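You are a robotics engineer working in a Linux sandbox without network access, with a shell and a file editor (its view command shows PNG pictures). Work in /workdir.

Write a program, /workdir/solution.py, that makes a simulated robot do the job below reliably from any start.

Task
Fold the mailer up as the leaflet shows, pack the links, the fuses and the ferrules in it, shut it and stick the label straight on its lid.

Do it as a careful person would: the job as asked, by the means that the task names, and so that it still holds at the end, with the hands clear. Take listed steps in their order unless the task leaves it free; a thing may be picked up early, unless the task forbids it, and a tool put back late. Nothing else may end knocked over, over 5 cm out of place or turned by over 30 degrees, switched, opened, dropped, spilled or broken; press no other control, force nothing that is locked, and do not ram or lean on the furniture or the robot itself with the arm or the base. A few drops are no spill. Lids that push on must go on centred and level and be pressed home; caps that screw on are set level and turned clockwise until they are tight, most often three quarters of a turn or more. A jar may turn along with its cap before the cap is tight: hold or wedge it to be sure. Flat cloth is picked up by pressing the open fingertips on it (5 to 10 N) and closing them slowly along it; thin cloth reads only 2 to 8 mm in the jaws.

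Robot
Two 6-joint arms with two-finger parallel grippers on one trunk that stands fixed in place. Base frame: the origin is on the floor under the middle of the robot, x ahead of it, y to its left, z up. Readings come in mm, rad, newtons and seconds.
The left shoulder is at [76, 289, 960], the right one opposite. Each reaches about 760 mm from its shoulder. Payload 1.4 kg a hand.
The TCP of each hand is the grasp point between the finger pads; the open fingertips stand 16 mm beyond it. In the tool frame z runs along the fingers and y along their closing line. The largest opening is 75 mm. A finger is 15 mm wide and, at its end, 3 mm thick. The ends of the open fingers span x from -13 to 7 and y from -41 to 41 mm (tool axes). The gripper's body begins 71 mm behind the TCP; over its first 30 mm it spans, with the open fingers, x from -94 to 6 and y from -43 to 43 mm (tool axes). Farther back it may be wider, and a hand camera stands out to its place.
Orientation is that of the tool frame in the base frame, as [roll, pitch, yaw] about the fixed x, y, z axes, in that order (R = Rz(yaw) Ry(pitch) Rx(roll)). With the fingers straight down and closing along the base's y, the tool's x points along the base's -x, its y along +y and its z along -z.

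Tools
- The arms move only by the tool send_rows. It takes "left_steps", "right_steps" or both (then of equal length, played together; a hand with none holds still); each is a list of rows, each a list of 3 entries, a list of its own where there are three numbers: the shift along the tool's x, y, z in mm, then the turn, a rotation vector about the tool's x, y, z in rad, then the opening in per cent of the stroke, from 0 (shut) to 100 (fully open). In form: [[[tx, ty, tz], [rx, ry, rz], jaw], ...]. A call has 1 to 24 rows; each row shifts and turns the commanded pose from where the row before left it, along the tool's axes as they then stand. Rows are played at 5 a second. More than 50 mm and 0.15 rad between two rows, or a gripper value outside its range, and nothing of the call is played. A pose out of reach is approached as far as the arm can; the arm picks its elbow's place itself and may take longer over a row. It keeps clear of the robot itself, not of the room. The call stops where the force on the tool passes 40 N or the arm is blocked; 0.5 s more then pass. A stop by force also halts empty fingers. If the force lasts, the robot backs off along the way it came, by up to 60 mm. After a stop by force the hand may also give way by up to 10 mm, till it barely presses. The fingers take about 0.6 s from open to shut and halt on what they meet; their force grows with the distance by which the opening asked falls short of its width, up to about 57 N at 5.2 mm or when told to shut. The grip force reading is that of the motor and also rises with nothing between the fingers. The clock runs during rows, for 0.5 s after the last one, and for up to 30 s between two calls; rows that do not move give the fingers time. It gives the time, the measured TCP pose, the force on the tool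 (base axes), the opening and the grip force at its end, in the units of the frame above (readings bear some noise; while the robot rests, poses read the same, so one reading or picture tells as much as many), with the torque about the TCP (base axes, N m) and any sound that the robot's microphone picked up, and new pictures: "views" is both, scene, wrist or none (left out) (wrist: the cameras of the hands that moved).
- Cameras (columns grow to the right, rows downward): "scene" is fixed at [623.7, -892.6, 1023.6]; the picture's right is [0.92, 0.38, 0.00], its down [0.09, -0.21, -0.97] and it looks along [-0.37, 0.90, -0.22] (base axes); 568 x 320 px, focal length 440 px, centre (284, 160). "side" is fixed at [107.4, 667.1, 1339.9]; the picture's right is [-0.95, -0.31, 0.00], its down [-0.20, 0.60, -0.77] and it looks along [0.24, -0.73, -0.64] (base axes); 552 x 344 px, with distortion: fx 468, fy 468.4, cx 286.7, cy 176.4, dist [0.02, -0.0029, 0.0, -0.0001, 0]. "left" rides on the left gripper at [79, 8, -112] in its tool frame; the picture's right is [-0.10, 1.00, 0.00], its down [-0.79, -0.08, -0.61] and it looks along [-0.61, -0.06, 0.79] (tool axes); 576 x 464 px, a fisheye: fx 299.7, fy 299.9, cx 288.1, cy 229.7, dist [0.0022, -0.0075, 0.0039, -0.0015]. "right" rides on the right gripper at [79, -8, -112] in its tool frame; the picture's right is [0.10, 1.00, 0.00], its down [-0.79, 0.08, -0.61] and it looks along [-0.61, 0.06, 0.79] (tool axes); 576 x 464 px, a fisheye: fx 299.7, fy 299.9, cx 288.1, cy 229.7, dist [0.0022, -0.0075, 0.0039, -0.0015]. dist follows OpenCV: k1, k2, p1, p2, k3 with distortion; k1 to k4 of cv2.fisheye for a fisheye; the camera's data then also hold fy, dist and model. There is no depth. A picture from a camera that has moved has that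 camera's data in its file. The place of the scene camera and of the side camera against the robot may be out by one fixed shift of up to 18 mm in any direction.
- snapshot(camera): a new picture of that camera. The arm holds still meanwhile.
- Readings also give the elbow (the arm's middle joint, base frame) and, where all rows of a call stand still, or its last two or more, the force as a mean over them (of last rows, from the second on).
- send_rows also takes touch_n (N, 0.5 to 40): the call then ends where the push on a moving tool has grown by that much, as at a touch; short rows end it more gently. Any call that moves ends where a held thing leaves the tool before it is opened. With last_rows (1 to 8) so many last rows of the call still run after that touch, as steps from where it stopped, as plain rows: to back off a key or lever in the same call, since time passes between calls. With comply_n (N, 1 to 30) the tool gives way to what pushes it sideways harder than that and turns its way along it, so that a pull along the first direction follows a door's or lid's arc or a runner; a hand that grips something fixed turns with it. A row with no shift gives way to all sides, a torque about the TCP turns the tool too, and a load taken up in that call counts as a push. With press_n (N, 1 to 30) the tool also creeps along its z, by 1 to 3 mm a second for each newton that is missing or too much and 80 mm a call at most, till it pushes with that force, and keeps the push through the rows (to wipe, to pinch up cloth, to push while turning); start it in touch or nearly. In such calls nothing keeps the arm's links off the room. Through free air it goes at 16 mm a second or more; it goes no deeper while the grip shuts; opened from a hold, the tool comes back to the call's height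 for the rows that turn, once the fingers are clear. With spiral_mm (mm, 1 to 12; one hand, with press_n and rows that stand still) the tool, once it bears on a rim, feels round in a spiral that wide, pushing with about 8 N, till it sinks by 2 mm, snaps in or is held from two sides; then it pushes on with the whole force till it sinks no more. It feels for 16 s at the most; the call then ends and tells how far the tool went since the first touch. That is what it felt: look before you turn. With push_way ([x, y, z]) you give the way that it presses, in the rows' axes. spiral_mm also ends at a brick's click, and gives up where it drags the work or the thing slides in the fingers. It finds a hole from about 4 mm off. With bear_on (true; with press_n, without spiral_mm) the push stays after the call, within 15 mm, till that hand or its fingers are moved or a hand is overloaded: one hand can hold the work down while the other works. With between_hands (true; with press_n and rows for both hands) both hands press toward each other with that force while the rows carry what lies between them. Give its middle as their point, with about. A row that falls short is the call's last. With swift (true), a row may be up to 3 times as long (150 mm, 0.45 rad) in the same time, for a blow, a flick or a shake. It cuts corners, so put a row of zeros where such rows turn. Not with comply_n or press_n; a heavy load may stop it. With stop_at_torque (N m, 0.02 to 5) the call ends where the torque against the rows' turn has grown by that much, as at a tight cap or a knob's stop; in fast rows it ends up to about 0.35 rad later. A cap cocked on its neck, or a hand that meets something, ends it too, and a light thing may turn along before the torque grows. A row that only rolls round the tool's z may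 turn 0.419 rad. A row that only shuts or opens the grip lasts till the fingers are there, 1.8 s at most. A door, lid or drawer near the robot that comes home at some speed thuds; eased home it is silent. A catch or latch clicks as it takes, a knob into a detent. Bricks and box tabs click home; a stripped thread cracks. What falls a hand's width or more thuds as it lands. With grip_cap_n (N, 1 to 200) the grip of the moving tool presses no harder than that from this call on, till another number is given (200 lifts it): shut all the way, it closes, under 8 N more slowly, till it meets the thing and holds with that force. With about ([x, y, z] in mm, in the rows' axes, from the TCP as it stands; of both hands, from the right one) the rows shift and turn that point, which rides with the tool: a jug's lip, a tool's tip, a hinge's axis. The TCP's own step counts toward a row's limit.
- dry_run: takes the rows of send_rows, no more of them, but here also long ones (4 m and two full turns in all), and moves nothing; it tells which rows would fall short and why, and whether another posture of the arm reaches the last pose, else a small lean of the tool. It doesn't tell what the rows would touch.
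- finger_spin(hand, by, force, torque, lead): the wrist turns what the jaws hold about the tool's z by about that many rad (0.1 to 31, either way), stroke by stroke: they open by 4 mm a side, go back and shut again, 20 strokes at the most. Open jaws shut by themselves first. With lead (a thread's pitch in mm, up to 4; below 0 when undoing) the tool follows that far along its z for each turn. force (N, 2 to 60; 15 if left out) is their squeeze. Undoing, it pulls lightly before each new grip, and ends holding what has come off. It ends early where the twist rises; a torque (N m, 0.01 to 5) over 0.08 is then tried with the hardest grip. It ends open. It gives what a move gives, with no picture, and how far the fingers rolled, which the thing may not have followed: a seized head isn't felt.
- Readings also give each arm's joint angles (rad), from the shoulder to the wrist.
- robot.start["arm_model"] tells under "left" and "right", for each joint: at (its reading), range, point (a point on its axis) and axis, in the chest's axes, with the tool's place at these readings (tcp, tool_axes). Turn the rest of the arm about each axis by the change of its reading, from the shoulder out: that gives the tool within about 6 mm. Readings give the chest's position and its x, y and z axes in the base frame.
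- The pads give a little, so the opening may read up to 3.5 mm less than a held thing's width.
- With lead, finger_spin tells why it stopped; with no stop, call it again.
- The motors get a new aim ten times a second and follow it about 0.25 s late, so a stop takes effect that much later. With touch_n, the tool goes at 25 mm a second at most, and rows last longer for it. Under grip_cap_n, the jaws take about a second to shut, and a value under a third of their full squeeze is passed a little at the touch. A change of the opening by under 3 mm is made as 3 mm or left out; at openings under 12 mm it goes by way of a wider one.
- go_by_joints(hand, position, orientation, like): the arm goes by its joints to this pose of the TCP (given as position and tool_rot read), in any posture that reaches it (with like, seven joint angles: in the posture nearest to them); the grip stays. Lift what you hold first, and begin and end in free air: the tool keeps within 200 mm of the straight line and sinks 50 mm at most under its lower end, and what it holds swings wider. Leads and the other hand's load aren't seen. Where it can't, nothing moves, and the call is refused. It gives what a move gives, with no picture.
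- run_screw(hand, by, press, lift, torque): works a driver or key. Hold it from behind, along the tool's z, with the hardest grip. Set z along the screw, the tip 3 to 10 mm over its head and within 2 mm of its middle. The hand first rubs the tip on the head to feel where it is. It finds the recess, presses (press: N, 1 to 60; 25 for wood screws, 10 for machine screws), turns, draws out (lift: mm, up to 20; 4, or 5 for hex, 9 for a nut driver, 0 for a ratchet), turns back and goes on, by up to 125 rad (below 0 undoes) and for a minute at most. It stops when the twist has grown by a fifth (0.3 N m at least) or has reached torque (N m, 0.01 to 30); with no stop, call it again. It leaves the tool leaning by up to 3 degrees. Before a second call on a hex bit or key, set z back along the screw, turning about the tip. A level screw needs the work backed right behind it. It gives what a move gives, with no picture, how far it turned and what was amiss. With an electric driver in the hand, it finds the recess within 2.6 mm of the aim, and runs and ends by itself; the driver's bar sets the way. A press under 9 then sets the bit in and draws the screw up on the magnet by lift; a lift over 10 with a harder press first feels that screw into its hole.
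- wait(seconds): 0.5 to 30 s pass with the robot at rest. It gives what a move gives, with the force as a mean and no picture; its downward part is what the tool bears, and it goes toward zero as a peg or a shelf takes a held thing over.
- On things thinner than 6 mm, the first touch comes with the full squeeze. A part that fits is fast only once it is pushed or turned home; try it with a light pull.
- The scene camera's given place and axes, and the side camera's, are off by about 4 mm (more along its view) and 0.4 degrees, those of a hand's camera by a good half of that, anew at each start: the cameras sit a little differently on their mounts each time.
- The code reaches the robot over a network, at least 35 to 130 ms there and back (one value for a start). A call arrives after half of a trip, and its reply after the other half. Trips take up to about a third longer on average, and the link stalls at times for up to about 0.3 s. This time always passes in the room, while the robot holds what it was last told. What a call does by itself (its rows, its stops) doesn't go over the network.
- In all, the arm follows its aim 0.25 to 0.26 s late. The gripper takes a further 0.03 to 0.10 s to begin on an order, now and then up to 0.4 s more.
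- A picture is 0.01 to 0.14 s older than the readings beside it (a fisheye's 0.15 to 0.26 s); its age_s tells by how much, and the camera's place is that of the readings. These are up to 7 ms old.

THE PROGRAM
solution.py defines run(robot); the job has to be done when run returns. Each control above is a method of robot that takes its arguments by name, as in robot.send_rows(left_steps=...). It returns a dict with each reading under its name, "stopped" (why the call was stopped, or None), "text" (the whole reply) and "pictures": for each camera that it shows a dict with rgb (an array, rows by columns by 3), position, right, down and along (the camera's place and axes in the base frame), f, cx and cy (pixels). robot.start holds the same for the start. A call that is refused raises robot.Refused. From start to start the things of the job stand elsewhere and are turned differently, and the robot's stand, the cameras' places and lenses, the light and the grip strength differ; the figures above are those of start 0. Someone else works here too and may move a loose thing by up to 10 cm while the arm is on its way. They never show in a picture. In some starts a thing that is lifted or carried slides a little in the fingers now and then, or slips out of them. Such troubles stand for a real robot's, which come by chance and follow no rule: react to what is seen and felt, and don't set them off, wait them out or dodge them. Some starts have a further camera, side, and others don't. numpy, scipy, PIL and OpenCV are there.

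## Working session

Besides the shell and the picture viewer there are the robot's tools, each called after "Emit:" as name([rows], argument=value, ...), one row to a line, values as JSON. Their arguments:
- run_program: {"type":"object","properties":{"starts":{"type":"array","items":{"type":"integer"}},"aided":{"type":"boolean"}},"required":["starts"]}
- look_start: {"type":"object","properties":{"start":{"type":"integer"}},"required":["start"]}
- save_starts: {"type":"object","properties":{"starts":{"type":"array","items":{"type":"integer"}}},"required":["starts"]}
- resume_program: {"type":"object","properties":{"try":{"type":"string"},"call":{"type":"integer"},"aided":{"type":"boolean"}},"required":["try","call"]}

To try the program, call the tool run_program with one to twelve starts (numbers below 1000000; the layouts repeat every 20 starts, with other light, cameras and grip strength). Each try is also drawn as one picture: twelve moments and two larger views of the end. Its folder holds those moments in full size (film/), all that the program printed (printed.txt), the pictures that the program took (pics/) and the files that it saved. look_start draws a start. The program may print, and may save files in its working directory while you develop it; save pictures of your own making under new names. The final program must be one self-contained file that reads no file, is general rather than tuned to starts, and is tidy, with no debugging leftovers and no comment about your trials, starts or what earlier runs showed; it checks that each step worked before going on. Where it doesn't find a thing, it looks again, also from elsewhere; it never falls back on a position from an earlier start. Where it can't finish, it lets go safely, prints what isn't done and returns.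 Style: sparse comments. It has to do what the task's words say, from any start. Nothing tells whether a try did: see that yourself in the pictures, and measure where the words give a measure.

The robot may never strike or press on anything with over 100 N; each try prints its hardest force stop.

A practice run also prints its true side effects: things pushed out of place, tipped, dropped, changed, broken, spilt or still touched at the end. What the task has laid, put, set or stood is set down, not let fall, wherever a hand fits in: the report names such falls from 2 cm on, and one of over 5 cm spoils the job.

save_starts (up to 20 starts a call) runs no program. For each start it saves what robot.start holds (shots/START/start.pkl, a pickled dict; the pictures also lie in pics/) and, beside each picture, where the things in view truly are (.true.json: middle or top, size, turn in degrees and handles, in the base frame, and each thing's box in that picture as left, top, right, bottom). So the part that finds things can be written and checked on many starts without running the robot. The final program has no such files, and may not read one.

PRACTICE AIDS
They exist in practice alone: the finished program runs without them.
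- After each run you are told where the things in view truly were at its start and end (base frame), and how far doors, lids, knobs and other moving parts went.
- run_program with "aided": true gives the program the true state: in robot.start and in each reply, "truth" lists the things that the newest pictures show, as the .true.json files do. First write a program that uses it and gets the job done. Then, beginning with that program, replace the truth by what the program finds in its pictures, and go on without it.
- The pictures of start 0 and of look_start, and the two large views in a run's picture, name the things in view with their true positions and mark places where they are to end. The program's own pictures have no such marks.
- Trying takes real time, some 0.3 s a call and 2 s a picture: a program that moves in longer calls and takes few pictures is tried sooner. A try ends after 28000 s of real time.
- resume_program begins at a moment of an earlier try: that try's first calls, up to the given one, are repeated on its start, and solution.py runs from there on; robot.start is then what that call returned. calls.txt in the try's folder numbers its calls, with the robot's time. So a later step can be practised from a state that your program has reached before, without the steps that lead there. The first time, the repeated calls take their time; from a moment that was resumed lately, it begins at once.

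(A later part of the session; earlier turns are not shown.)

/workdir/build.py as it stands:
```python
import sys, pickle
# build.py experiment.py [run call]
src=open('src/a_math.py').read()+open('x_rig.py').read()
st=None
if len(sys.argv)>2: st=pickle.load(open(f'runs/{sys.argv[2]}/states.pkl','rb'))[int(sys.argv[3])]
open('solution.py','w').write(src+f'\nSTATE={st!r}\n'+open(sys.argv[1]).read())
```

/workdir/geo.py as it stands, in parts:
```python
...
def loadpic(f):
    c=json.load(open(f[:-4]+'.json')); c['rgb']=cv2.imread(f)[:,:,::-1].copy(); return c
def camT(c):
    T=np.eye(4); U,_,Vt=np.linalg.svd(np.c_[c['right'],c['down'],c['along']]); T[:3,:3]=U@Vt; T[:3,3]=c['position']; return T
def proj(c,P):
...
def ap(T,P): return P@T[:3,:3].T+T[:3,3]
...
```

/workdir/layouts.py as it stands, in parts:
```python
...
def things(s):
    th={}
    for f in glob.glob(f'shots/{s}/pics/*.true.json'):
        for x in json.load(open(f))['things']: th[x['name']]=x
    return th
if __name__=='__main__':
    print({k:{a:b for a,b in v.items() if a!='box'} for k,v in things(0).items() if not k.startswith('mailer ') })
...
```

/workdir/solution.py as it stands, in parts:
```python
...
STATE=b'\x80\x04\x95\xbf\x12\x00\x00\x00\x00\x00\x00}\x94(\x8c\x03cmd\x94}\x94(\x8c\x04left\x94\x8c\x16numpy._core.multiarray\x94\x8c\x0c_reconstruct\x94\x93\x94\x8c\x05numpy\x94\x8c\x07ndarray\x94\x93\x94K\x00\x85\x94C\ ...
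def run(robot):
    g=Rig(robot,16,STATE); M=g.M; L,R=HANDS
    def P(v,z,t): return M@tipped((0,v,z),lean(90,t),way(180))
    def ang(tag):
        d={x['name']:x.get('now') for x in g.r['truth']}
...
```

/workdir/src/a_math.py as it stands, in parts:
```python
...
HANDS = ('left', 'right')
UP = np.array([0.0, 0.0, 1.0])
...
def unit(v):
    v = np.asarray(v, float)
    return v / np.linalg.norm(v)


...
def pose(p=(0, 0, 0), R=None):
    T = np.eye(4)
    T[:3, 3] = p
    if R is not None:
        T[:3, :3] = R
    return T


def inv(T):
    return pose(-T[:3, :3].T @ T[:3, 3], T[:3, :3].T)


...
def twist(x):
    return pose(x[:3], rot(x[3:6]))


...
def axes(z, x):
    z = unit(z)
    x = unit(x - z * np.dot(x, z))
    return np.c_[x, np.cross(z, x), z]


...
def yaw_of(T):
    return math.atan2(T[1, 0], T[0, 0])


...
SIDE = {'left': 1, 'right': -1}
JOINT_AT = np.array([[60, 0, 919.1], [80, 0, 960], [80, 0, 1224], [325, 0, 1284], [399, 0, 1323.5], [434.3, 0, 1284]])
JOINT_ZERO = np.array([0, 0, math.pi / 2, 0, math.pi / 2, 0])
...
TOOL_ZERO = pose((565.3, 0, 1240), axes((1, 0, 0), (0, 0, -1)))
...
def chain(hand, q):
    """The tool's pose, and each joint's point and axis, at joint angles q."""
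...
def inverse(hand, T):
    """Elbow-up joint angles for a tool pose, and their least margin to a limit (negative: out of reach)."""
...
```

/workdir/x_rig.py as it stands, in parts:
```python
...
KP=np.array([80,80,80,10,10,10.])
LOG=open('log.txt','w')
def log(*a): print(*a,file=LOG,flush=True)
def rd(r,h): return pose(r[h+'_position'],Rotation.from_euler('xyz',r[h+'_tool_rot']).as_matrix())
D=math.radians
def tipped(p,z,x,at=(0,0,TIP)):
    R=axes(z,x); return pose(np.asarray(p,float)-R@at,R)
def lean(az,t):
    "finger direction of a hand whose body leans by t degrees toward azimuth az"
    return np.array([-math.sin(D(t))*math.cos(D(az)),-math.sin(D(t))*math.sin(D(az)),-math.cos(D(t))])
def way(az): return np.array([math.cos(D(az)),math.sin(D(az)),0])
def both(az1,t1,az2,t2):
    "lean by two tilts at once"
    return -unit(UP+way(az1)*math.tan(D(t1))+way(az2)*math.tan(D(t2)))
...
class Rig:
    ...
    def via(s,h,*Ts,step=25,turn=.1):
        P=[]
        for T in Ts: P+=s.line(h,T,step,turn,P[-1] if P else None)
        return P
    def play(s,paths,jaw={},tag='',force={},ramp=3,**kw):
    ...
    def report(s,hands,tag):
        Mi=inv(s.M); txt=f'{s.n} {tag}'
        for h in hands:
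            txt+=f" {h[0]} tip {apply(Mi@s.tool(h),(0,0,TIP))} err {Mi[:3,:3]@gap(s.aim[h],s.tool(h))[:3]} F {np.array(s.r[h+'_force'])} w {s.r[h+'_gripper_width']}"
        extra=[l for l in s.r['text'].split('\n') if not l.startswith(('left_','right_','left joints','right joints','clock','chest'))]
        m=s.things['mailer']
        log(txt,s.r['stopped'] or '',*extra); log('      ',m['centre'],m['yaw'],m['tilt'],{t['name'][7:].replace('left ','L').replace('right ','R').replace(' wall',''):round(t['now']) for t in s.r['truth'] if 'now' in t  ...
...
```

View /workdir/v/a.png

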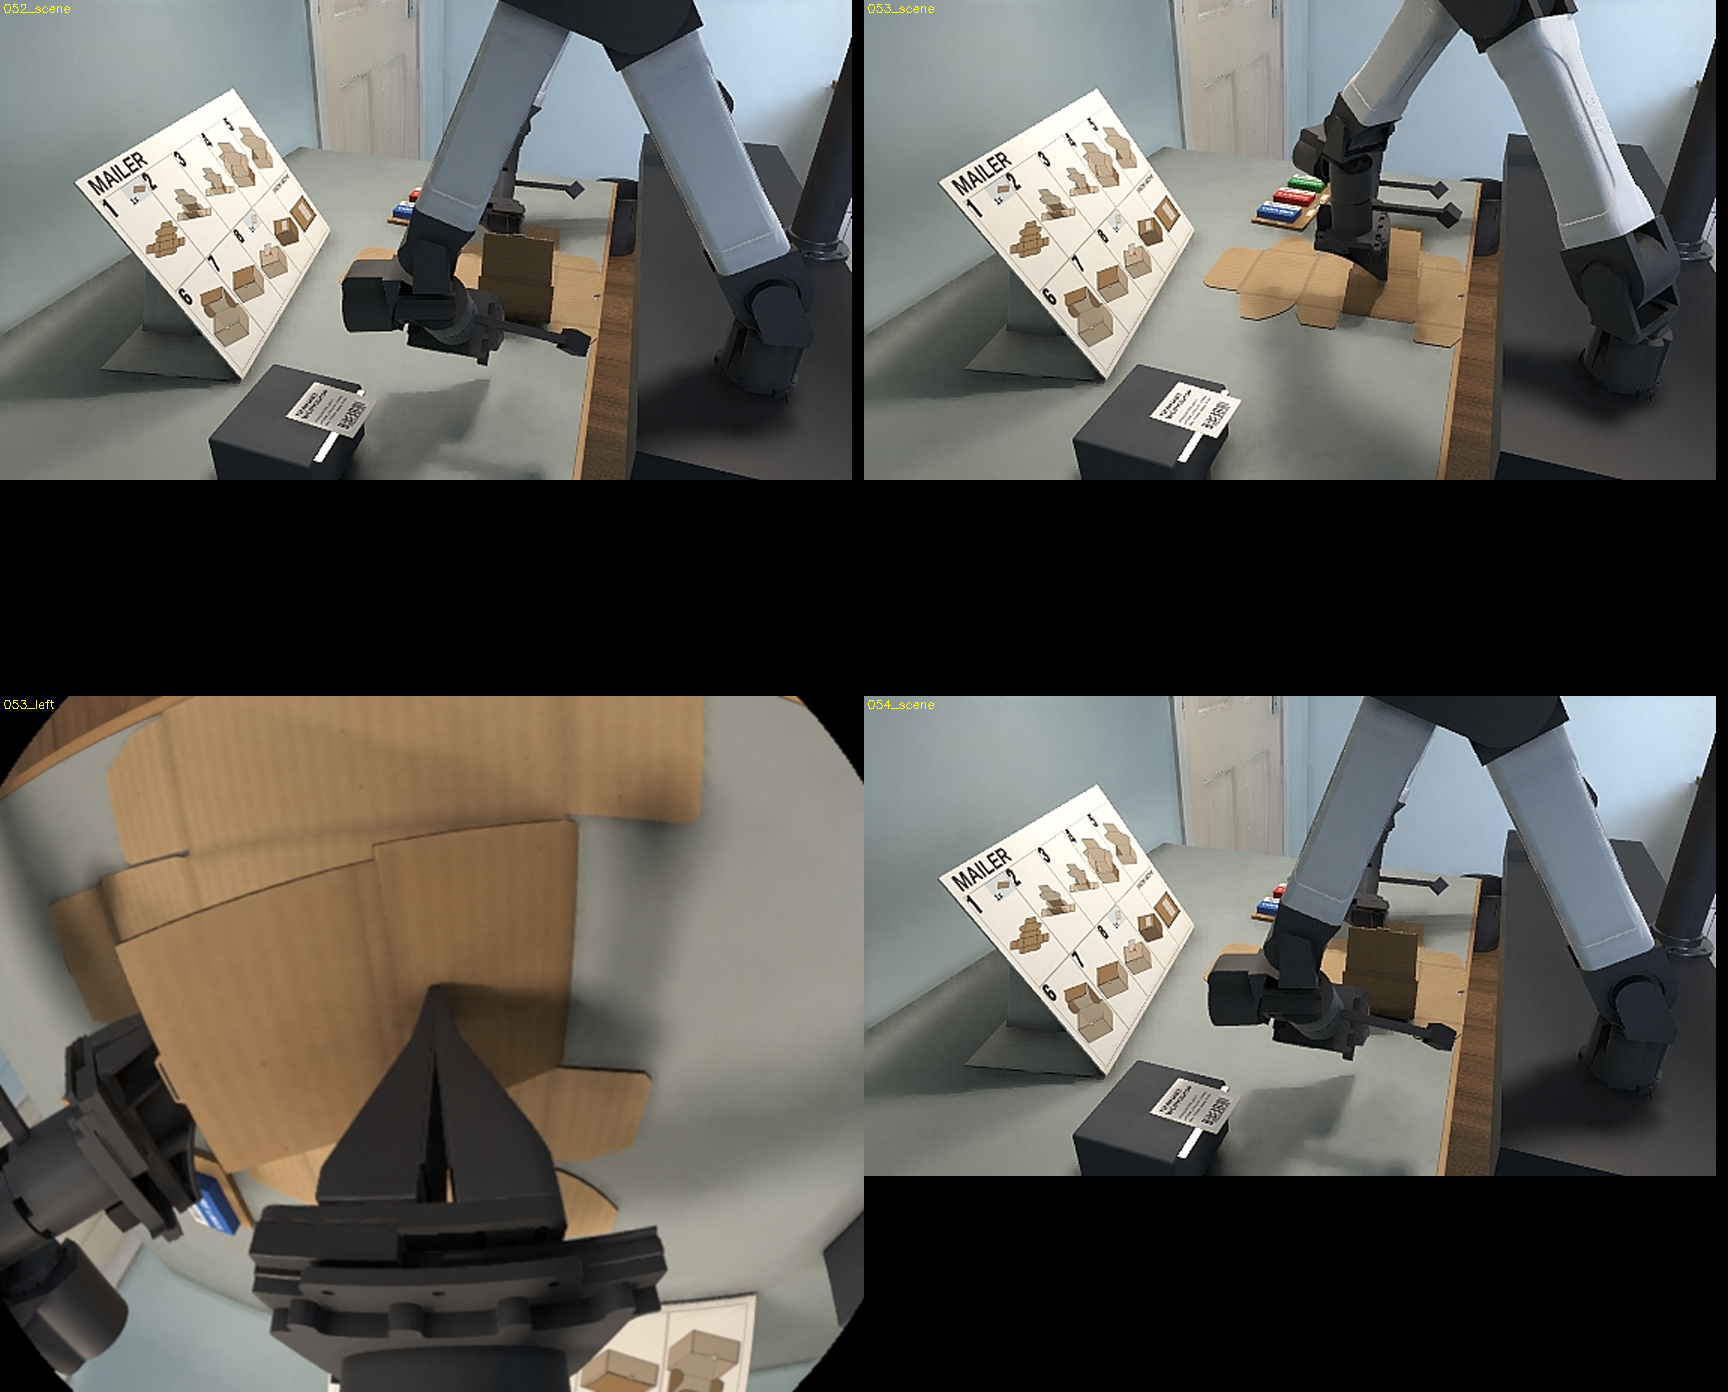

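```bash
cd /workdir
cat > fing.py <<'E'
from geo import *
def view(f,h,X=6):
    c=loadpic(f); s=1 if h=='left' else -1
    al=np.array([-.61,-.06*s,.79]); ri=np.array([-.1*s,1,0]); do=np.array([-.79,-.08*s,-.61])
    T=camT(dict(right=ri,down=do,along=al,position=[79,8*s,-112]))
    Z,Y=np.meshgrid(np.arange(25,-125,-.2),np.arange(-85,85,.2),indexing='ij')
    px=proj(c,ap(np.linalg.inv(T),np.stack([Z*0+X,Y,Z],-1))).astype(np.float32)
    im=cv2.remap(c['rgb'],px[...,0],px[...,1],cv2.INTER_CUBIC); im=(255*(im/255.)**.5).astype(np.uint8)
    for z in range(20,-125,-10):
        cv2.putText(im,str(z),(0,(25-z)*5+4),0,.4,(255,0,0))
        for y in range(-80,85,10): cv2.circle(im,((y+85)*5,(25-z)*5),1,(255,0,0) if y else (0,0,255),-1)
    return im
cv2.imwrite('v/a.png',np.hstack([view('runs/017_start16/pics/053_left.png','left'),view('shots/16/pics/000_left.png','left')])[:,:,::-1])
E
python3 fing.py; python3 - <<'E'
import cv2,numpy as np
a=cv2.imread('/workdir/runs/017_start16/pics/053_scene.png')[50:200,270:420]
b=cv2.imread('/workdir/shots/0/pics/000_scene.png')[0:150,20:220]
c=cv2.imread('/workdir/runs/017_start16/pics/053_left.png')[200:450,0:160]
ims=[cv2.resize((255*(x/255.)**.5).astype(np.uint8),None,fx=600/x.shape[0],fy=600/x.shape[0],interpolation=cv2.INTER_CUBIC) for x in (a,b,c)]
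cv2.imwrite('/workdir/v/b.png',np.hstack(ims))
E
```

```text
(no output)
```

View /workdir/v/a.png

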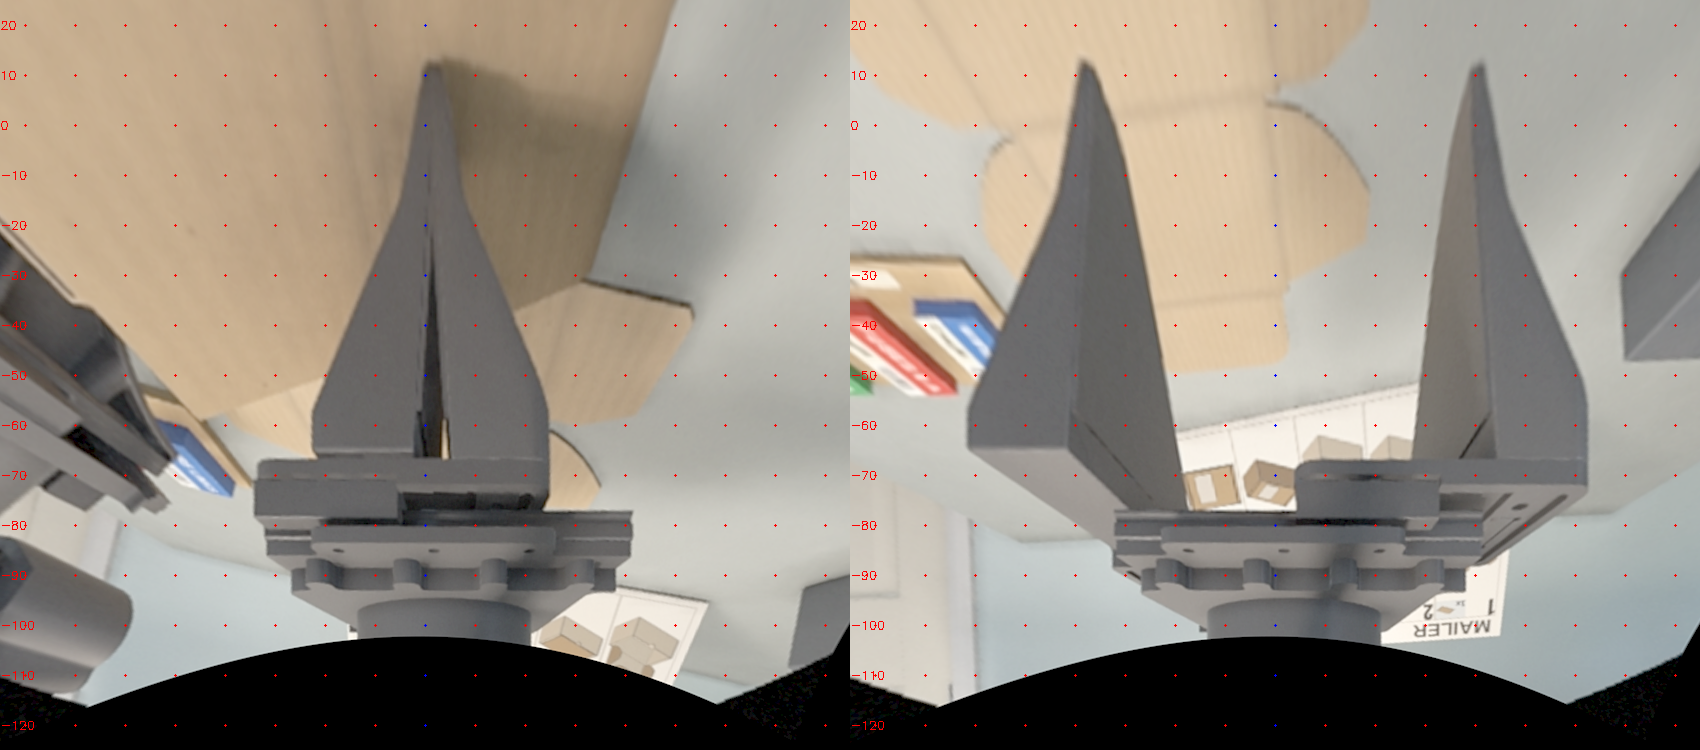

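View /workdir/v/b.png

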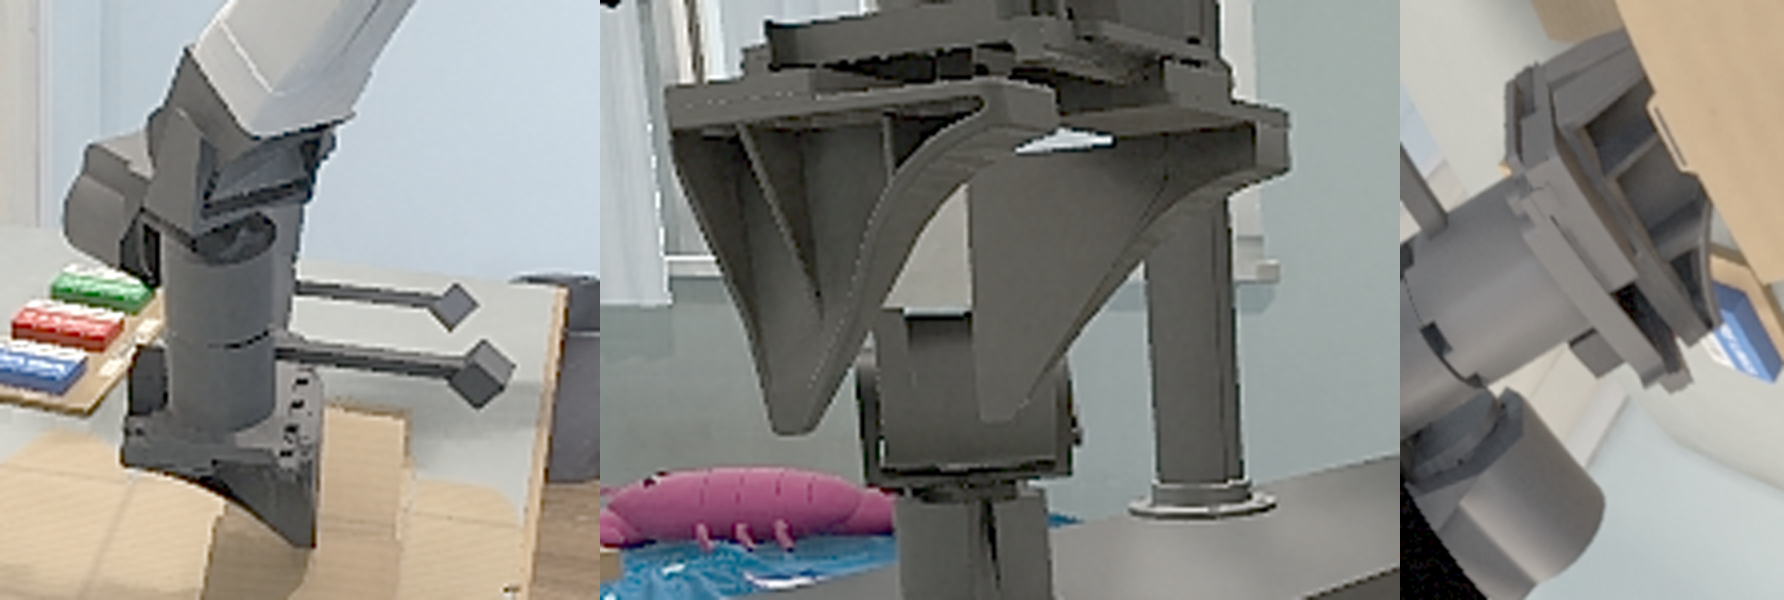

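```bash
cd /workdir && tail -8 runs/017_start16/calls.txt | cut -c1-50; cat > e2.py <<'E'
def run(robot):
    g=Rig(robot,16,STATE); M=g.M; L,R=HANDS
    def P(v,z,t): return M@tipped((0,v,z),lean(90,t),way(180))
    def ang(tag):
        d={x['name']:x.get('now') for x in g.r['truth']}
        print(tag,[d.get('mailer left '+n) for n in ('outer wall','wall top','inner wall')],np.array(g.r['left_force']),g.things['mailer']['tilt'])
    arc=lambda a,r,t,off=0: P(83+r*math.cos(D(a))+off*math.sin(D(a)),r*math.sin(D(a))-off*math.cos(D(a)),t)
    g.play({L:g.via(L,arc(70,22,45,4),step=12)})
    for a0,a1 in ((70,105),(105,120),(120,145),(145,160),(160,145),(145,120),(120,100),(100,60)):
        g.play({L:[arc(a,22,45,4) for a in np.linspace(a0,a1,6)]+[arc(a1,22,45,4)]*2},tag=str(a1),views='wrist'); ang(a1)
    g.play({L:g.via(L,P(200,60,30),P(200,190,10),P(60,190,0),step=20)},views='wrist'); ang('over')
    g.play({L:g.via(L,arc(100,125,0),step=15)})
    for A in (60,40,20,4):
        g.play({L:[arc(a,125,0,-3) for a in np.linspace(100,A,16)]},tag=str(A),views='wrist'); ang(A)
        g.play({L:[arc(a,125,0,-3) for a in np.linspace(A,100,16)]},tag='off',views='wrist'); ang('off')
E
python3 build.py e2.py 017_start16 40
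```

```text
35 143.1 s send_rows
36 173.7 s wait
37 173.7 s snapshot
38 178.5 s send_rows
39 183.9 s send_rows
40 188.8 s send_rows
41 219.4 s wait
42 219.4 s snapshot
```

Emit:
resume_program(try="017_start16", call=40, aided=true)

```text
start 16: the program ran to its end; ended at 246 s after 19 calls; force stops 0; side effects: mb box is still touched; picture: runs/018_start16/film.png
truly, at the start (base frame, mm): mailer middle [324.0, 10.0, 721.0], turned -87.0 degrees; links middle [565.0, -179.0, 737.0], turned -4.0 degrees; mailer inside top [328.0, 10.0, 723.0], turned -87.0 degrees; fuses middle [560.0, -257.0, 737.0], turned -4.0 degrees; ferrules middle [554.0, -334.0, 737.0], turned -4.0 degrees; label middle [441.0, 424.0, 795.0], turned -91.0 degrees; mailer left outer wall middle [318.0, 129.0, 721.0], turned to -0.0 degrees (shut 90.0, open 0.0); mailer left wall top middle [316.0, 168.0, 721.0], turned to -0.0 degrees (shut 90.0, open 0.0); mailer left back ear middle [404.0, 117.0, 721.0], turned to 0.0 degrees (shut 90.0, open 0.0); mailer left front ear middle [233.0, 109.0, 721.0], turned to -0.0 degrees (shut 90.0, open 0.0); mailer left inner wall middle [314.0, 206.0, 721.0], turned to -0.0 degrees (shut 90.0, open 0.0); mailer back wall middle [411.0, 15.0, 721.0], turned to -0.0 degrees (shut 90.0, open 0.0); mailer front wall middle [237.0, 6.0, 721.0], turned to 0.0 degrees (shut 90.0, open 0.0); mailer left lid wing middle [491.0, 117.0, 721.0], turned to 0.0 degrees (shut 90.0, open 0.0); mailer lid middle [496.0, 19.0, 721.0], turned to -0.0 degrees (shut 90.0, open 0.0); mailer right outer wall middle [330.0, -109.0, 721.0], turned to -0.0 degrees (shut 90.0, open 0.0)
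truly, at the end (base frame, mm): mailer middle [324.0, 6.0, 721.0], turned -87.0 degrees; links middle [565.0, -179.0, 737.0], turned -4.0 degrees; mailer inside top [328.0, 6.0, 723.0], turned -87.0 degrees; fuses middle [560.0, -257.0, 737.0], turned -4.0 degrees; ferrules middle [554.0, -334.0, 737.0], turned -4.0 degrees; label middle [448.0, 408.0, 795.0], turned -93.0 degrees; mailer right outer wall middle [331.0, -113.0, 722.0], turned to 0.0 degrees (shut 90.0, open 0.0); mailer right back ear middle [416.0, -92.0, 722.0], turned to 0.0 degrees (shut 90.0, open 0.0); mailer right wall top middle [333.0, -152.0, 722.0], turned to -0.0 degrees (shut 90.0, open 0.0); mailer back wall middle [411.0, 11.0, 721.0], turned to 0.0 degrees (shut 90.0, open 0.0); mailer right front ear middle [245.0, -102.0, 722.0], turned to 0.0 degrees (shut 90.0, open 0.0); mailer right inner wall middle [336.0, -189.0, 722.0], turned to -0.0 degrees (shut 90.0, open 0.0); mailer left outer wall middle [318.0, 121.0, 738.0], turned to 26.7 degrees (shut 90.0, open 0.0); mailer front wall middle [238.0, 1.0, 722.0], turned to -0.0 degrees (shut 90.0, open 0.0); mailer left wall top middle [316.0, 156.0, 755.0], turned to -1.0 degrees (shut 90.0, open 0.0); mailer right lid wing middle [501.0, -82.0, 722.0], turned to 0.0 degrees (shut 90.0, open 0.0)
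truly, parts that move: mailer left outer wall turns from 90 (shut) to 0 (open) degrees: -0 at the start, -0 to 142 on the way, 26.7 at the end; mailer left wall top turns from 90 (shut) to 0 (open) degrees: -0 at the start, -1 to 0.8 on the way, -1 at the end; mailer left back ear turns from 90 (shut) to 0 (open) degrees: 0 at the start, 0 to 0 on the way, 0 at the end; mailer left front ear turns from 90 (shut) to 0 (open) degrees: -0 at the start, -0 to -0 on the way, 0 at the end; mailer left inner wall turns from 90 (shut) to 0 (open) degrees: -0 at the start, -2.1 to 1.6 on the way, -2.1 at the end; mailer back wall turns from 90 (shut) to 0 (open) degrees: -0 at the start, -0 to -0 on the way, 0 at the end; mailer front wall turns from 90 (shut) to 0 (open) degrees: 0 at the start, 0 to 0 on the way, -0 at the end; mailer left lid wing turns from 90 (shut) to 0 (open) degrees: 0 at the start, 0 to 0 on the way, 0 at the end
105 [99.0, 0.7, 1.6] [-0.7  1.1  0.1] 0
120 [108.2, 0.7, 1.6] [-1.7  1.3  1.8] 0
145 [130.8, 0.7, 1.6] [-1.5  2.4  1.5] 0
160 [138.5, 0.7, 1.6] [-2.3  4.7  4.2] 0
145 [131.8, 0.7, 1.6] [ 1.1  0.8 -1.6] 0
120 [113.6, 0.7, 1.6] [ 0.5  0.2 -0.9] 0
100 [98.1, 0.7, 1.6] [ 0.9  0.1 -2.2] 0
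60 [82.1, 0.7, 1.6] [ 0.1 -1.2  1.6] 0
over [None, 0.7, 1.6] [-4.9  3.6 -1. ] 0
60 [59.4, 0.3, 0.6] [ 4.3 -2.  -0.6] 0
off [63.5, 0.3, 0.6] [-2.   2.8 -1.2] 0
40 [41.4, -0.6, -1.3] [-0.4 -0.9  1.6] 0
off [62.0, -0.6, -1.3] [-4.9  3.2 -0.5] 0
20 [22.0, -0.9, -2.1] [ 0.3 -0.1  1. ] 0
off [43.5, -0.9, -2.1] [-3.1  3.   0.8] 0
4 [6.3, -1.0, -2.1] [ 0.5 -0.8  2.2] 0
off [26.7, -1.0, None] [-2.7  2.2  0.5] 0
```

```bash
cd /workdir
cat > rep.py <<'E'
"""My own rough model of arms + blank, for designing motions offline."""
import mujoco, sys
exec(open('src/a_math.py').read())
D=math.radians
def mir(P): return [(u,-v) for u,v in P]
def rect(u0,u1,v0,v1): return [(u0,v0),(u1,v0),(u1,v1),(u0,v1)]
EAR=[(54.5,79.9),(57,127),(104,127),(119,103),(120.5,79.9)]
WING=[(125.5,72),(127,85),(131,95),(142,111),(155,124),(167,134),(194,134),(216,72)]
TUCK=[(222.4,68),(268,66.5),(281,61),(287,47)]
PAN={'base':(None,None,None,0,rect(-51.5,51.5,-83.1,83.1)),
 'front wall':('base',(-51.5,0),(0,1),160,rect(-122.4,-51.5,-79.9,79.9)),
 'back wall':('base',(51.5,0),(0,-1),160,rect(51.5,122.4,-79.9,79.9)),
 'lid':('back wall',(122.4,0),(0,-1),144,rect(122.4,222.4,-72,72)),
 'tuck flap':('lid',(222.4,0),(0,-1),136,TUCK+mir(TUCK)[::-1])}
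for n,s in (('left',1),('right',-1)):
    m=lambda P,a=1:[(a*u,s*v) for u,v in P]
    PAN.update({n+' front ear':('front wall',(0,s*79.9),(s,0),66,m(EAR,-1)),n+' back ear':('back wall',(0,s*79.9),(s,0),66,m(EAR)),
     n+' lid wing':('lid',(0,s*72),(s,0),90,m(WING)),n+' outer wall':('base',(0,s*83.1),(s,0),105,m(rect(-52.8,52.8,83.1,154.2))),
     n+' wall top':(n+' outer wall',(0,s*154.2),(s,0),97,m(rect(-48.5,48.5,154.2,161.1))),
     n+' inner wall':(n+' wall top',(0,s*161.1),(s,0),97,m([(-48.3,161.1),(48.3,161.1),(45.5,230),(-45.5,230)]))})
FING=[(0,2,-3.5,5),(16,4.5,-13,6),(30,7,-22,6),(50,15,-38,6),(68,23,-62,6),(76,23.5,-94,6),(87,23.5,-94,6)]
f=lambda a:' '.join('%.6g'%x for x in np.ravel(a))
mm=lambda a:f(np.array(a,float)/1000)
class Refused(Exception): pass
class Robot:
    Refused=Refused
    def __init__(s,x=340,y=0,yaw=0,k=.03,dens=.5,mu=.4,muf=1.,frac=.535,seed=None):
        A='';B='';act='';s.frac=frac
        def panel(n):
            nonlocal A
            par,at,ax,L,P=PAN[n]; A+=f'<mesh name="{n}" vertex="{mm([(u,v,z) for u,v in P for z in (-1.35,1.35)])}"/>'
            j=f'<joint name="{n}" pos="{mm((*at,0))}" axis="{f((*ax,0))}" range="{D(-60)} {D(140)}" armature="2e-6" damping="{k*L/105*.03}" solimplimit=".99 .999 .001"/>' if par else '<freejoint/>'
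            w=f'pos="{mm((x,y,721.4))}" euler="0 0 {D(yaw)}"' if not par else ''
            return f'<body name="{n}" {w}>{j}<geom name="{n}" type="mesh" mesh="{n}" density="{dens/.0027}" friction="{mu}" rgba=".85 .65 .4 1"/>'+''.join(panel(c) for c in PAN if PAN[c][0]==n)+'</body>'
        B+=panel('base')
        for i in range(len(FING)-1):
            for sg in (1,-1): A+=f'<mesh name="f{i}{sg}" vertex="{mm([(xx,sg*yy,16-d) for d,t,x0,x1 in FING[i:i+2] for xx in (x0,x1) for yy in (0,t)])}"/>'
        for h in HANDS:
            sd=SIDE[h]; ways=[[0,0,-sd],[0,1,0],[0,1,0],[0,1,0],[0,0,sd],[-sd,0,0]]; ct=2 if sd>0 else 4
            G=f'contype="{ct}" conaffinity="{7-ct}" friction="{muf}" rgba="{".45 .5 .7 1" if sd>0 else ".45 .65 .5 1"}" mass="0"'
            B+=f'<body pos="0 {.3*sd} 0" gravcomp="1">'; nxt=list(JOINT_AT[1:])+[np.array([480,0,1284])]
            for i in range(6):
                kp=80 if i<3 else 10
                B+=f'<body gravcomp="1"><inertial pos="{mm((JOINT_AT[i]+nxt[i])/2)}" mass="{[.2,1.4,1,.45,.4,.6][i]}" diaginertia=".001 .001 .001"/><joint name="{h}{i}" pos="{mm(JOINT_AT[i])}" axis="{f(ways[i])}" armature="{.03 if i<3 else .002}" damping="{5 if i<3 else 1}" frictionloss="{kp*[3,12,7,5,7,5.5][i]/1000}" solimpfriction=".999 .9999 .001" solreffriction=".005 1"/>'
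                act+=f'<position joint="{h}{i}" kp="{kp}"/>'
                if i==2: B+=f'<geom name="{h} forearm" type="capsule" size=".03" fromto="{mm([(140,0,1284),(325,0,1284)])}" {G}/>'
                if i==3: B+=f'<geom name="{h} motor" type="cylinder" size=".03" fromto="{mm([(399,0,1320),(399,0,1380)])}" {G}/>'
            B+=f'<body name="{h}" gravcomp="1" pos="{mm(TOOL_ZERO[:3,3])}" xyaxes="{f(TOOL_ZERO[:3,:2].T)}"><geom name="{h} palm" type="box" pos="{mm((-44,0,-82))}" size="{mm((50,42,11))}" {G}/><geom name="{h} neck" type="cylinder" size=".029" fromto="{mm([(-44,0,-90),(-44,0,-190)])}" {G}/><geom name="{h} camera" type="box" pos="{mm((84,8*sd,-118))}" size="{mm((12,12,12))}" {G}/><geom name="{h} stalk" type="capsule" size=".004" fromto="{mm([(-20,0,-118),(79,8*sd,-118)])}" {G}/>'
            for sg in (1,-1):
                B+=f'<body gravcomp="1"><inertial pos="0 0 -.04" mass=".05" diaginertia="2e-5 2e-5 2e-5"/><joint name="{h}f{sg}" type="slide" axis="0 {sg} 0" armature=".3" damping="150"/>'+''.join(f'<geom name="{h} finger{i}{"+-"[sg<0]}" type="mesh" mesh="f{i}{sg}" {G}/>' for i in range(len(FING)-1))+'</body>'
                act+=f'<position joint="{h}f{sg}" kp="22000" forcerange="-57 57"/>'
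            B+='</body>'*8
        s.m=m=mujoco.MjModel.from_xml_string(f'<mujoco><compiler angle="radian"/><option timestep=".002" integrator="implicitfast" cone="elliptic" impratio="5" tolerance="1e-7"/><default><geom solimp=".99 .999 .001" solref=".005 1"/></default><asset>{A}</asset><worldbody><geom name="table" type="plane" pos="0 0 .72" size="1 1 1" friction="{mu}" rgba=".8 .82 .8 1"/>{B}</worldbody><actuator>{act}</actuator></mujoco>')
        s.d=d=mujoco.MjData(m); s.names=list(PAN)[1:]; s.ja=np.array([m.joint(n).qposadr[0] for n in s.names]); s.ji=np.array([m.joint(n).id for n in s.names])
        s.k=np.array([k*PAN[n][3]/105 for n in s.names]); s.c=np.zeros(16); s.j=np.zeros(16); s.age=np.zeros(16); s.locked=np.zeros(16,bool)
        s.cmd={};s.qc={};s.jaw={h:75. for h in HANDS};s.cap={h:57 for h in HANDS}; s.frames=[]; s.touch={}; s.peak=np.zeros(16); s.film=0; s.tf=0
        for i,h in enumerate(HANDS):
            s.cmd[h]=pose((300,SIDE[h]*250,950),axes(-UP,(-1,0,0))); s.qc[h]=inverse(h,s.cmd[h])[0]; a=m.joint(h+'0').qposadr[0]
            d.qpos[a:a+8]=d.ctrl[8*i:8*i+8]=np.r_[s.qc[h]-JOINT_ZERO,.0375,.0375]
        s.tick(30); s.start=s.reply()
    def tick(s,n=1):
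        m,d=s.m,s.d
        for _ in range(n):
            q=np.degrees(d.qpos[s.ja]); s.peak=np.maximum(s.peak,q); up=s.c+.7+.115*abs(s.c); load=(q-11)*.64>up
            s.age=np.where(load,s.age+.01,0); s.c=np.maximum(s.c,((q-11)*(s.frac+.125*(1-np.exp(-s.age/15)))-.7)/1.115*(q>12)-99*(q<=12)); s.c=np.minimum(s.c,q+30)
            b=(.7+.115*abs(s.c))/4; s.j=np.clip(s.j,q-b,q+b)
            for i in (s.names.index('left outer wall'),s.names.index('right outer wall')):
                if not s.locked[i] and q[i]>80 and q[i:i+3].sum()>267.5: s.locked[i:i+3]=True
            m.jnt_stiffness[s.ji]=np.where(s.locked,.5,5*s.k); m.qpos_spring[s.ja]=np.radians(np.where(s.locked,90,(s.c+4*s.j)/5))
            mujoco.mj_step(m,d,5)
            if round(d.time*100)%5==0:
                for c in d.contact:
                    a,b=sorted((c.geom1,c.geom2))
                    if b>17 and c.dist<0: s.touch[m.geom(a).name+'/'+m.geom(b).name.replace('left ','L').replace('right ','R').replace('finger','f')]=1
            if s.film and d.time>s.tf: s.tf=d.time+s.film; s.shot()
    def angles(s): return dict(zip(s.names,np.degrees(s.d.qpos[s.ja])))
    def frame(s,n): b=s.d.body(n); return pose(b.xpos*1000,b.xmat.reshape(3,3))
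    def reply(s,text=''):
        r={'clock':round(s.d.time,1),'stopped':None,'text':text,'pictures':{}}
        for i,h in enumerate(HANDS):
            a=s.m.joint(h+'0').qposadr[0]; q=s.d.qpos[a:a+6]+JOINT_ZERO; T,P,W=chain(h,q)
            J=np.r_[np.cross(W,(T[:3,3]-P)/1000).T,W.T]
            r[h+'_position']=T[:3,3]; r[h+'_tool_rot']=Rotation.from_matrix(T[:3,:3]).as_euler('xyz'); r[h+'_gripper_width']=round(s.d.qpos[a+6:a+8].sum()*1000,1)
            r[h+'_force']=-np.linalg.lstsq(J.T,s.d.actuator_force[8*i:8*i+6],rcond=1e-3)[0][:3]
        B=s.frame('base'); r['truth']=[dict(name='mailer',centre=list(B[:3,3].round(1)),yaw=round(math.degrees(yaw_of(B))-90,1),tilt=round(math.degrees(math.acos(min(1,B[2,2])))))]+[dict(name='mailer '+n,now=round(a,1)) for n,a in s.angles().items()]
        if s.touch: r['text']+='['+' '.join(k.replace('left ','L').replace('right ','R').replace(' wall','').replace(' ','_') for k in s.touch)+']'
        s.touch={}
        return r
    def send_rows(s,left_steps=None,right_steps=None,grip_cap_n=None,**kw):
        rows={h:r for h,r in zip(HANDS,(left_steps,right_steps)) if r}; text=''
        for n in range(len(list(rows.values())[0])+3):
            go={}
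            for h in rows:
                i=HANDS.index(h); q=s.qc[h]
                if grip_cap_n: s.m.actuator_forcerange[8*i+6:8*i+8]=-min(57,grip_cap_n),min(57,grip_cap_n)
                if n<len(rows[h]):
                    t,w,j=rows[h][n]; s.cmd[h]=s.cmd[h]@twist(np.r_[t,w]); q,mg=inverse(h,s.cmd[h]); s.jaw[h]=j*.75
                    if mg<0: text=f'{h} out of reach {q.round(2)}'
                go[h]=(s.qc[h],q); s.qc[h]=q
            for k in range(20):
                for h,(a,b) in go.items():
                    i=8*HANDS.index(h); s.d.ctrl[i:i+6]=a+(b-a)*(k+1)/20-JOINT_ZERO
                    s.d.ctrl[i+6:i+8]+=np.clip((s.jaw[h] if s.jaw[h]>0 else -3)/2000-s.d.ctrl[i+6],-.0006,.0006)*(s.jaw[h]>0 or s.d.ctrl[i+6]>0)
                s.tick()
        return s.reply(text)
    def wait(s,seconds): s.tick(int(seconds*100)); return s.reply()
    def snapshot(s,camera): return {}
    def save(s): return {k:(mujoco.MjData.__copy__(v) if k=='d' else __import__('copy').deepcopy(v)) for k,v in s.__dict__.items() if k not in('m','frames')}
    def shot(s,tag='',views=None,W=330,H=260):
        ims=[]
        for az,el in views or getattr(s,'views',((150,25),)):
            al=-np.array([math.cos(D(az))*math.cos(D(el)),math.sin(D(az))*math.cos(D(el)),math.sin(D(el))]); ri=unit(np.cross(al,UP)); do=np.cross(al,ri)
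            o=s.d.body('base').xpos+np.array(getattr(s,'centre',(20,0,60)))/1000-al*.9; X,Y=np.meshgrid(np.arange(W)-W/2,np.arange(H)-H/2); F=getattr(s,'zoom',700)
            V=al+X[...,None]/F*ri+Y[...,None]/F*do; gid=np.zeros(W*H,np.int32); dist=np.zeros(W*H); nr=np.zeros(W*H*3)
            mujoco.mj_multiRay(s.m,s.d,o,V.ravel(),None,1,-1,gid,dist,nr,W*H,3.)
            im=s.m.geom_rgba[gid][:,:3]*(.55+.45*abs(nr.reshape(-1,3)@unit((.3,.5,.8))))[:,None]; im=im.reshape(H,W,3); G=s.m.geom_bodyid[gid].reshape(H,W)
            im[:-1,:-1][(G[1:,:-1]!=G[:-1,:-1])|(G[:-1,1:]!=G[:-1,:-1])]*=.4; ims.append(im)
        im=np.ascontiguousarray((np.vstack(ims)[...,::-1]*255).astype(np.uint8)); cv2.putText(im,f'{s.d.time:.1f} {tag}',(3,12),0,.45,(0,0,200)); s.frames.append(im)
    def sheet(s,cols=5,out='v/a.png'):
        F=s.frames+[s.frames[0]*0]*(-len(s.frames)%cols); cv2.imwrite(out,np.vstack([np.hstack(F[i:i+cols]) for i in range(0,len(F),cols)]))
if __name__=='__main__':
    import time; t=time.time(); r=Robot(); r.wait(5); print(time.time()-t, r.m.body_subtreemass[1]); r.shot(); print(time.time()-t); r.sheet(1)
E
python3 rep.py
```

```text
0.4067373275756836 0.05563580297144224
0.4502687454223633
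```

```bash
cd /workdir && cat > t.py <<'E'
exec(open('src/a_math.py').read()+open('x_rig.py').read().replace("open('log.txt','w')","None"))
for cam in (180,135,90):
  for tu,tv in ((0,0),(0,12),(0,30),(0,55),(15,12),(15,30),(15,55),(-20,45),(30,12)):
    out=[]
    for y in (100,134,180,230):
        ok=[x for x in range(200,760,5) if inverse('left',tipped((x,y,720),both(180,tu,90,tv),way(cam)))[1]>0]
        out.append((min(ok),max(ok)) if ok else None)
    print(cam,tu,tv,out)
E
python3 t.py
```

```text
180 0 0 [(200, 505), (200, 520), (200, 530), (200, 540)]
180 0 12 [(200, 525), (200, 535), (200, 540), (200, 545)]
180 0 30 [(200, 545), (200, 545), (200, 545), (200, 545)]
180 0 55 [(200, 550), (200, 545), (200, 535), (200, 520)]
180 15 12 [(200, 590), (200, 600), (200, 610), (200, 610)]
180 15 30 [(200, 605), (200, 605), (200, 610), (200, 605)]
180 15 55 [(200, 595), (200, 590), (200, 585), (200, 565)]
180 -20 45 [(200, 480), (200, 480), (200, 475), (200, 465)]
180 30 12 [(200, 655), (200, 665), (230, 675), (255, 680)]
135 0 0 [(200, 505), (200, 520), (200, 535), (200, 550)]
135 0 12 [(200, 530), (200, 540), (200, 550), (200, 555)]
135 0 30 [(200, 550), (200, 555), (200, 560), (200, 555)]
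135 0 55 [(200, 560), (200, 555), (200, 545), (200, 530)]
135 15 12 [(200, 595), (200, 605), (200, 615), (200, 625)]
135 15 30 [(200, 610), (200, 615), (200, 620), (200, 620)]
135 15 55 [(200, 605), (200, 605), (200, 595), (200, 580)]
135 -20 45 [(200, 485), (200, 485), (200, 485), (200, 475)]
135 30 12 [(200, 660), (200, 670), (200, 680), (255, 690)]
90 0 0 [(200, 530), (200, 545), (200, 565), (200, 575)]
90 0 12 [(200, 555), (200, 565), (200, 580), (200, 585)]
90 0 30 [(200, 580), (200, 585), (200, 590), (200, 590)]
90 0 55 [(200, 600), (200, 595), (200, 590), (240, 575)]
90 15 12 [(200, 620), (200, 635), (200, 645), (215, 655)]
90 15 30 [(200, 645), (200, 650), (230, 655), (235, 655)]
90 15 55 [(225, 650), (230, 650), (215, 645), (280, 635)]
90 -20 45 [(200, 510), (200, 515), (200, 510), (200, 505)]
90 30 12 [(200, 680), (200, 695), (200, 705), (275, 715)]
```

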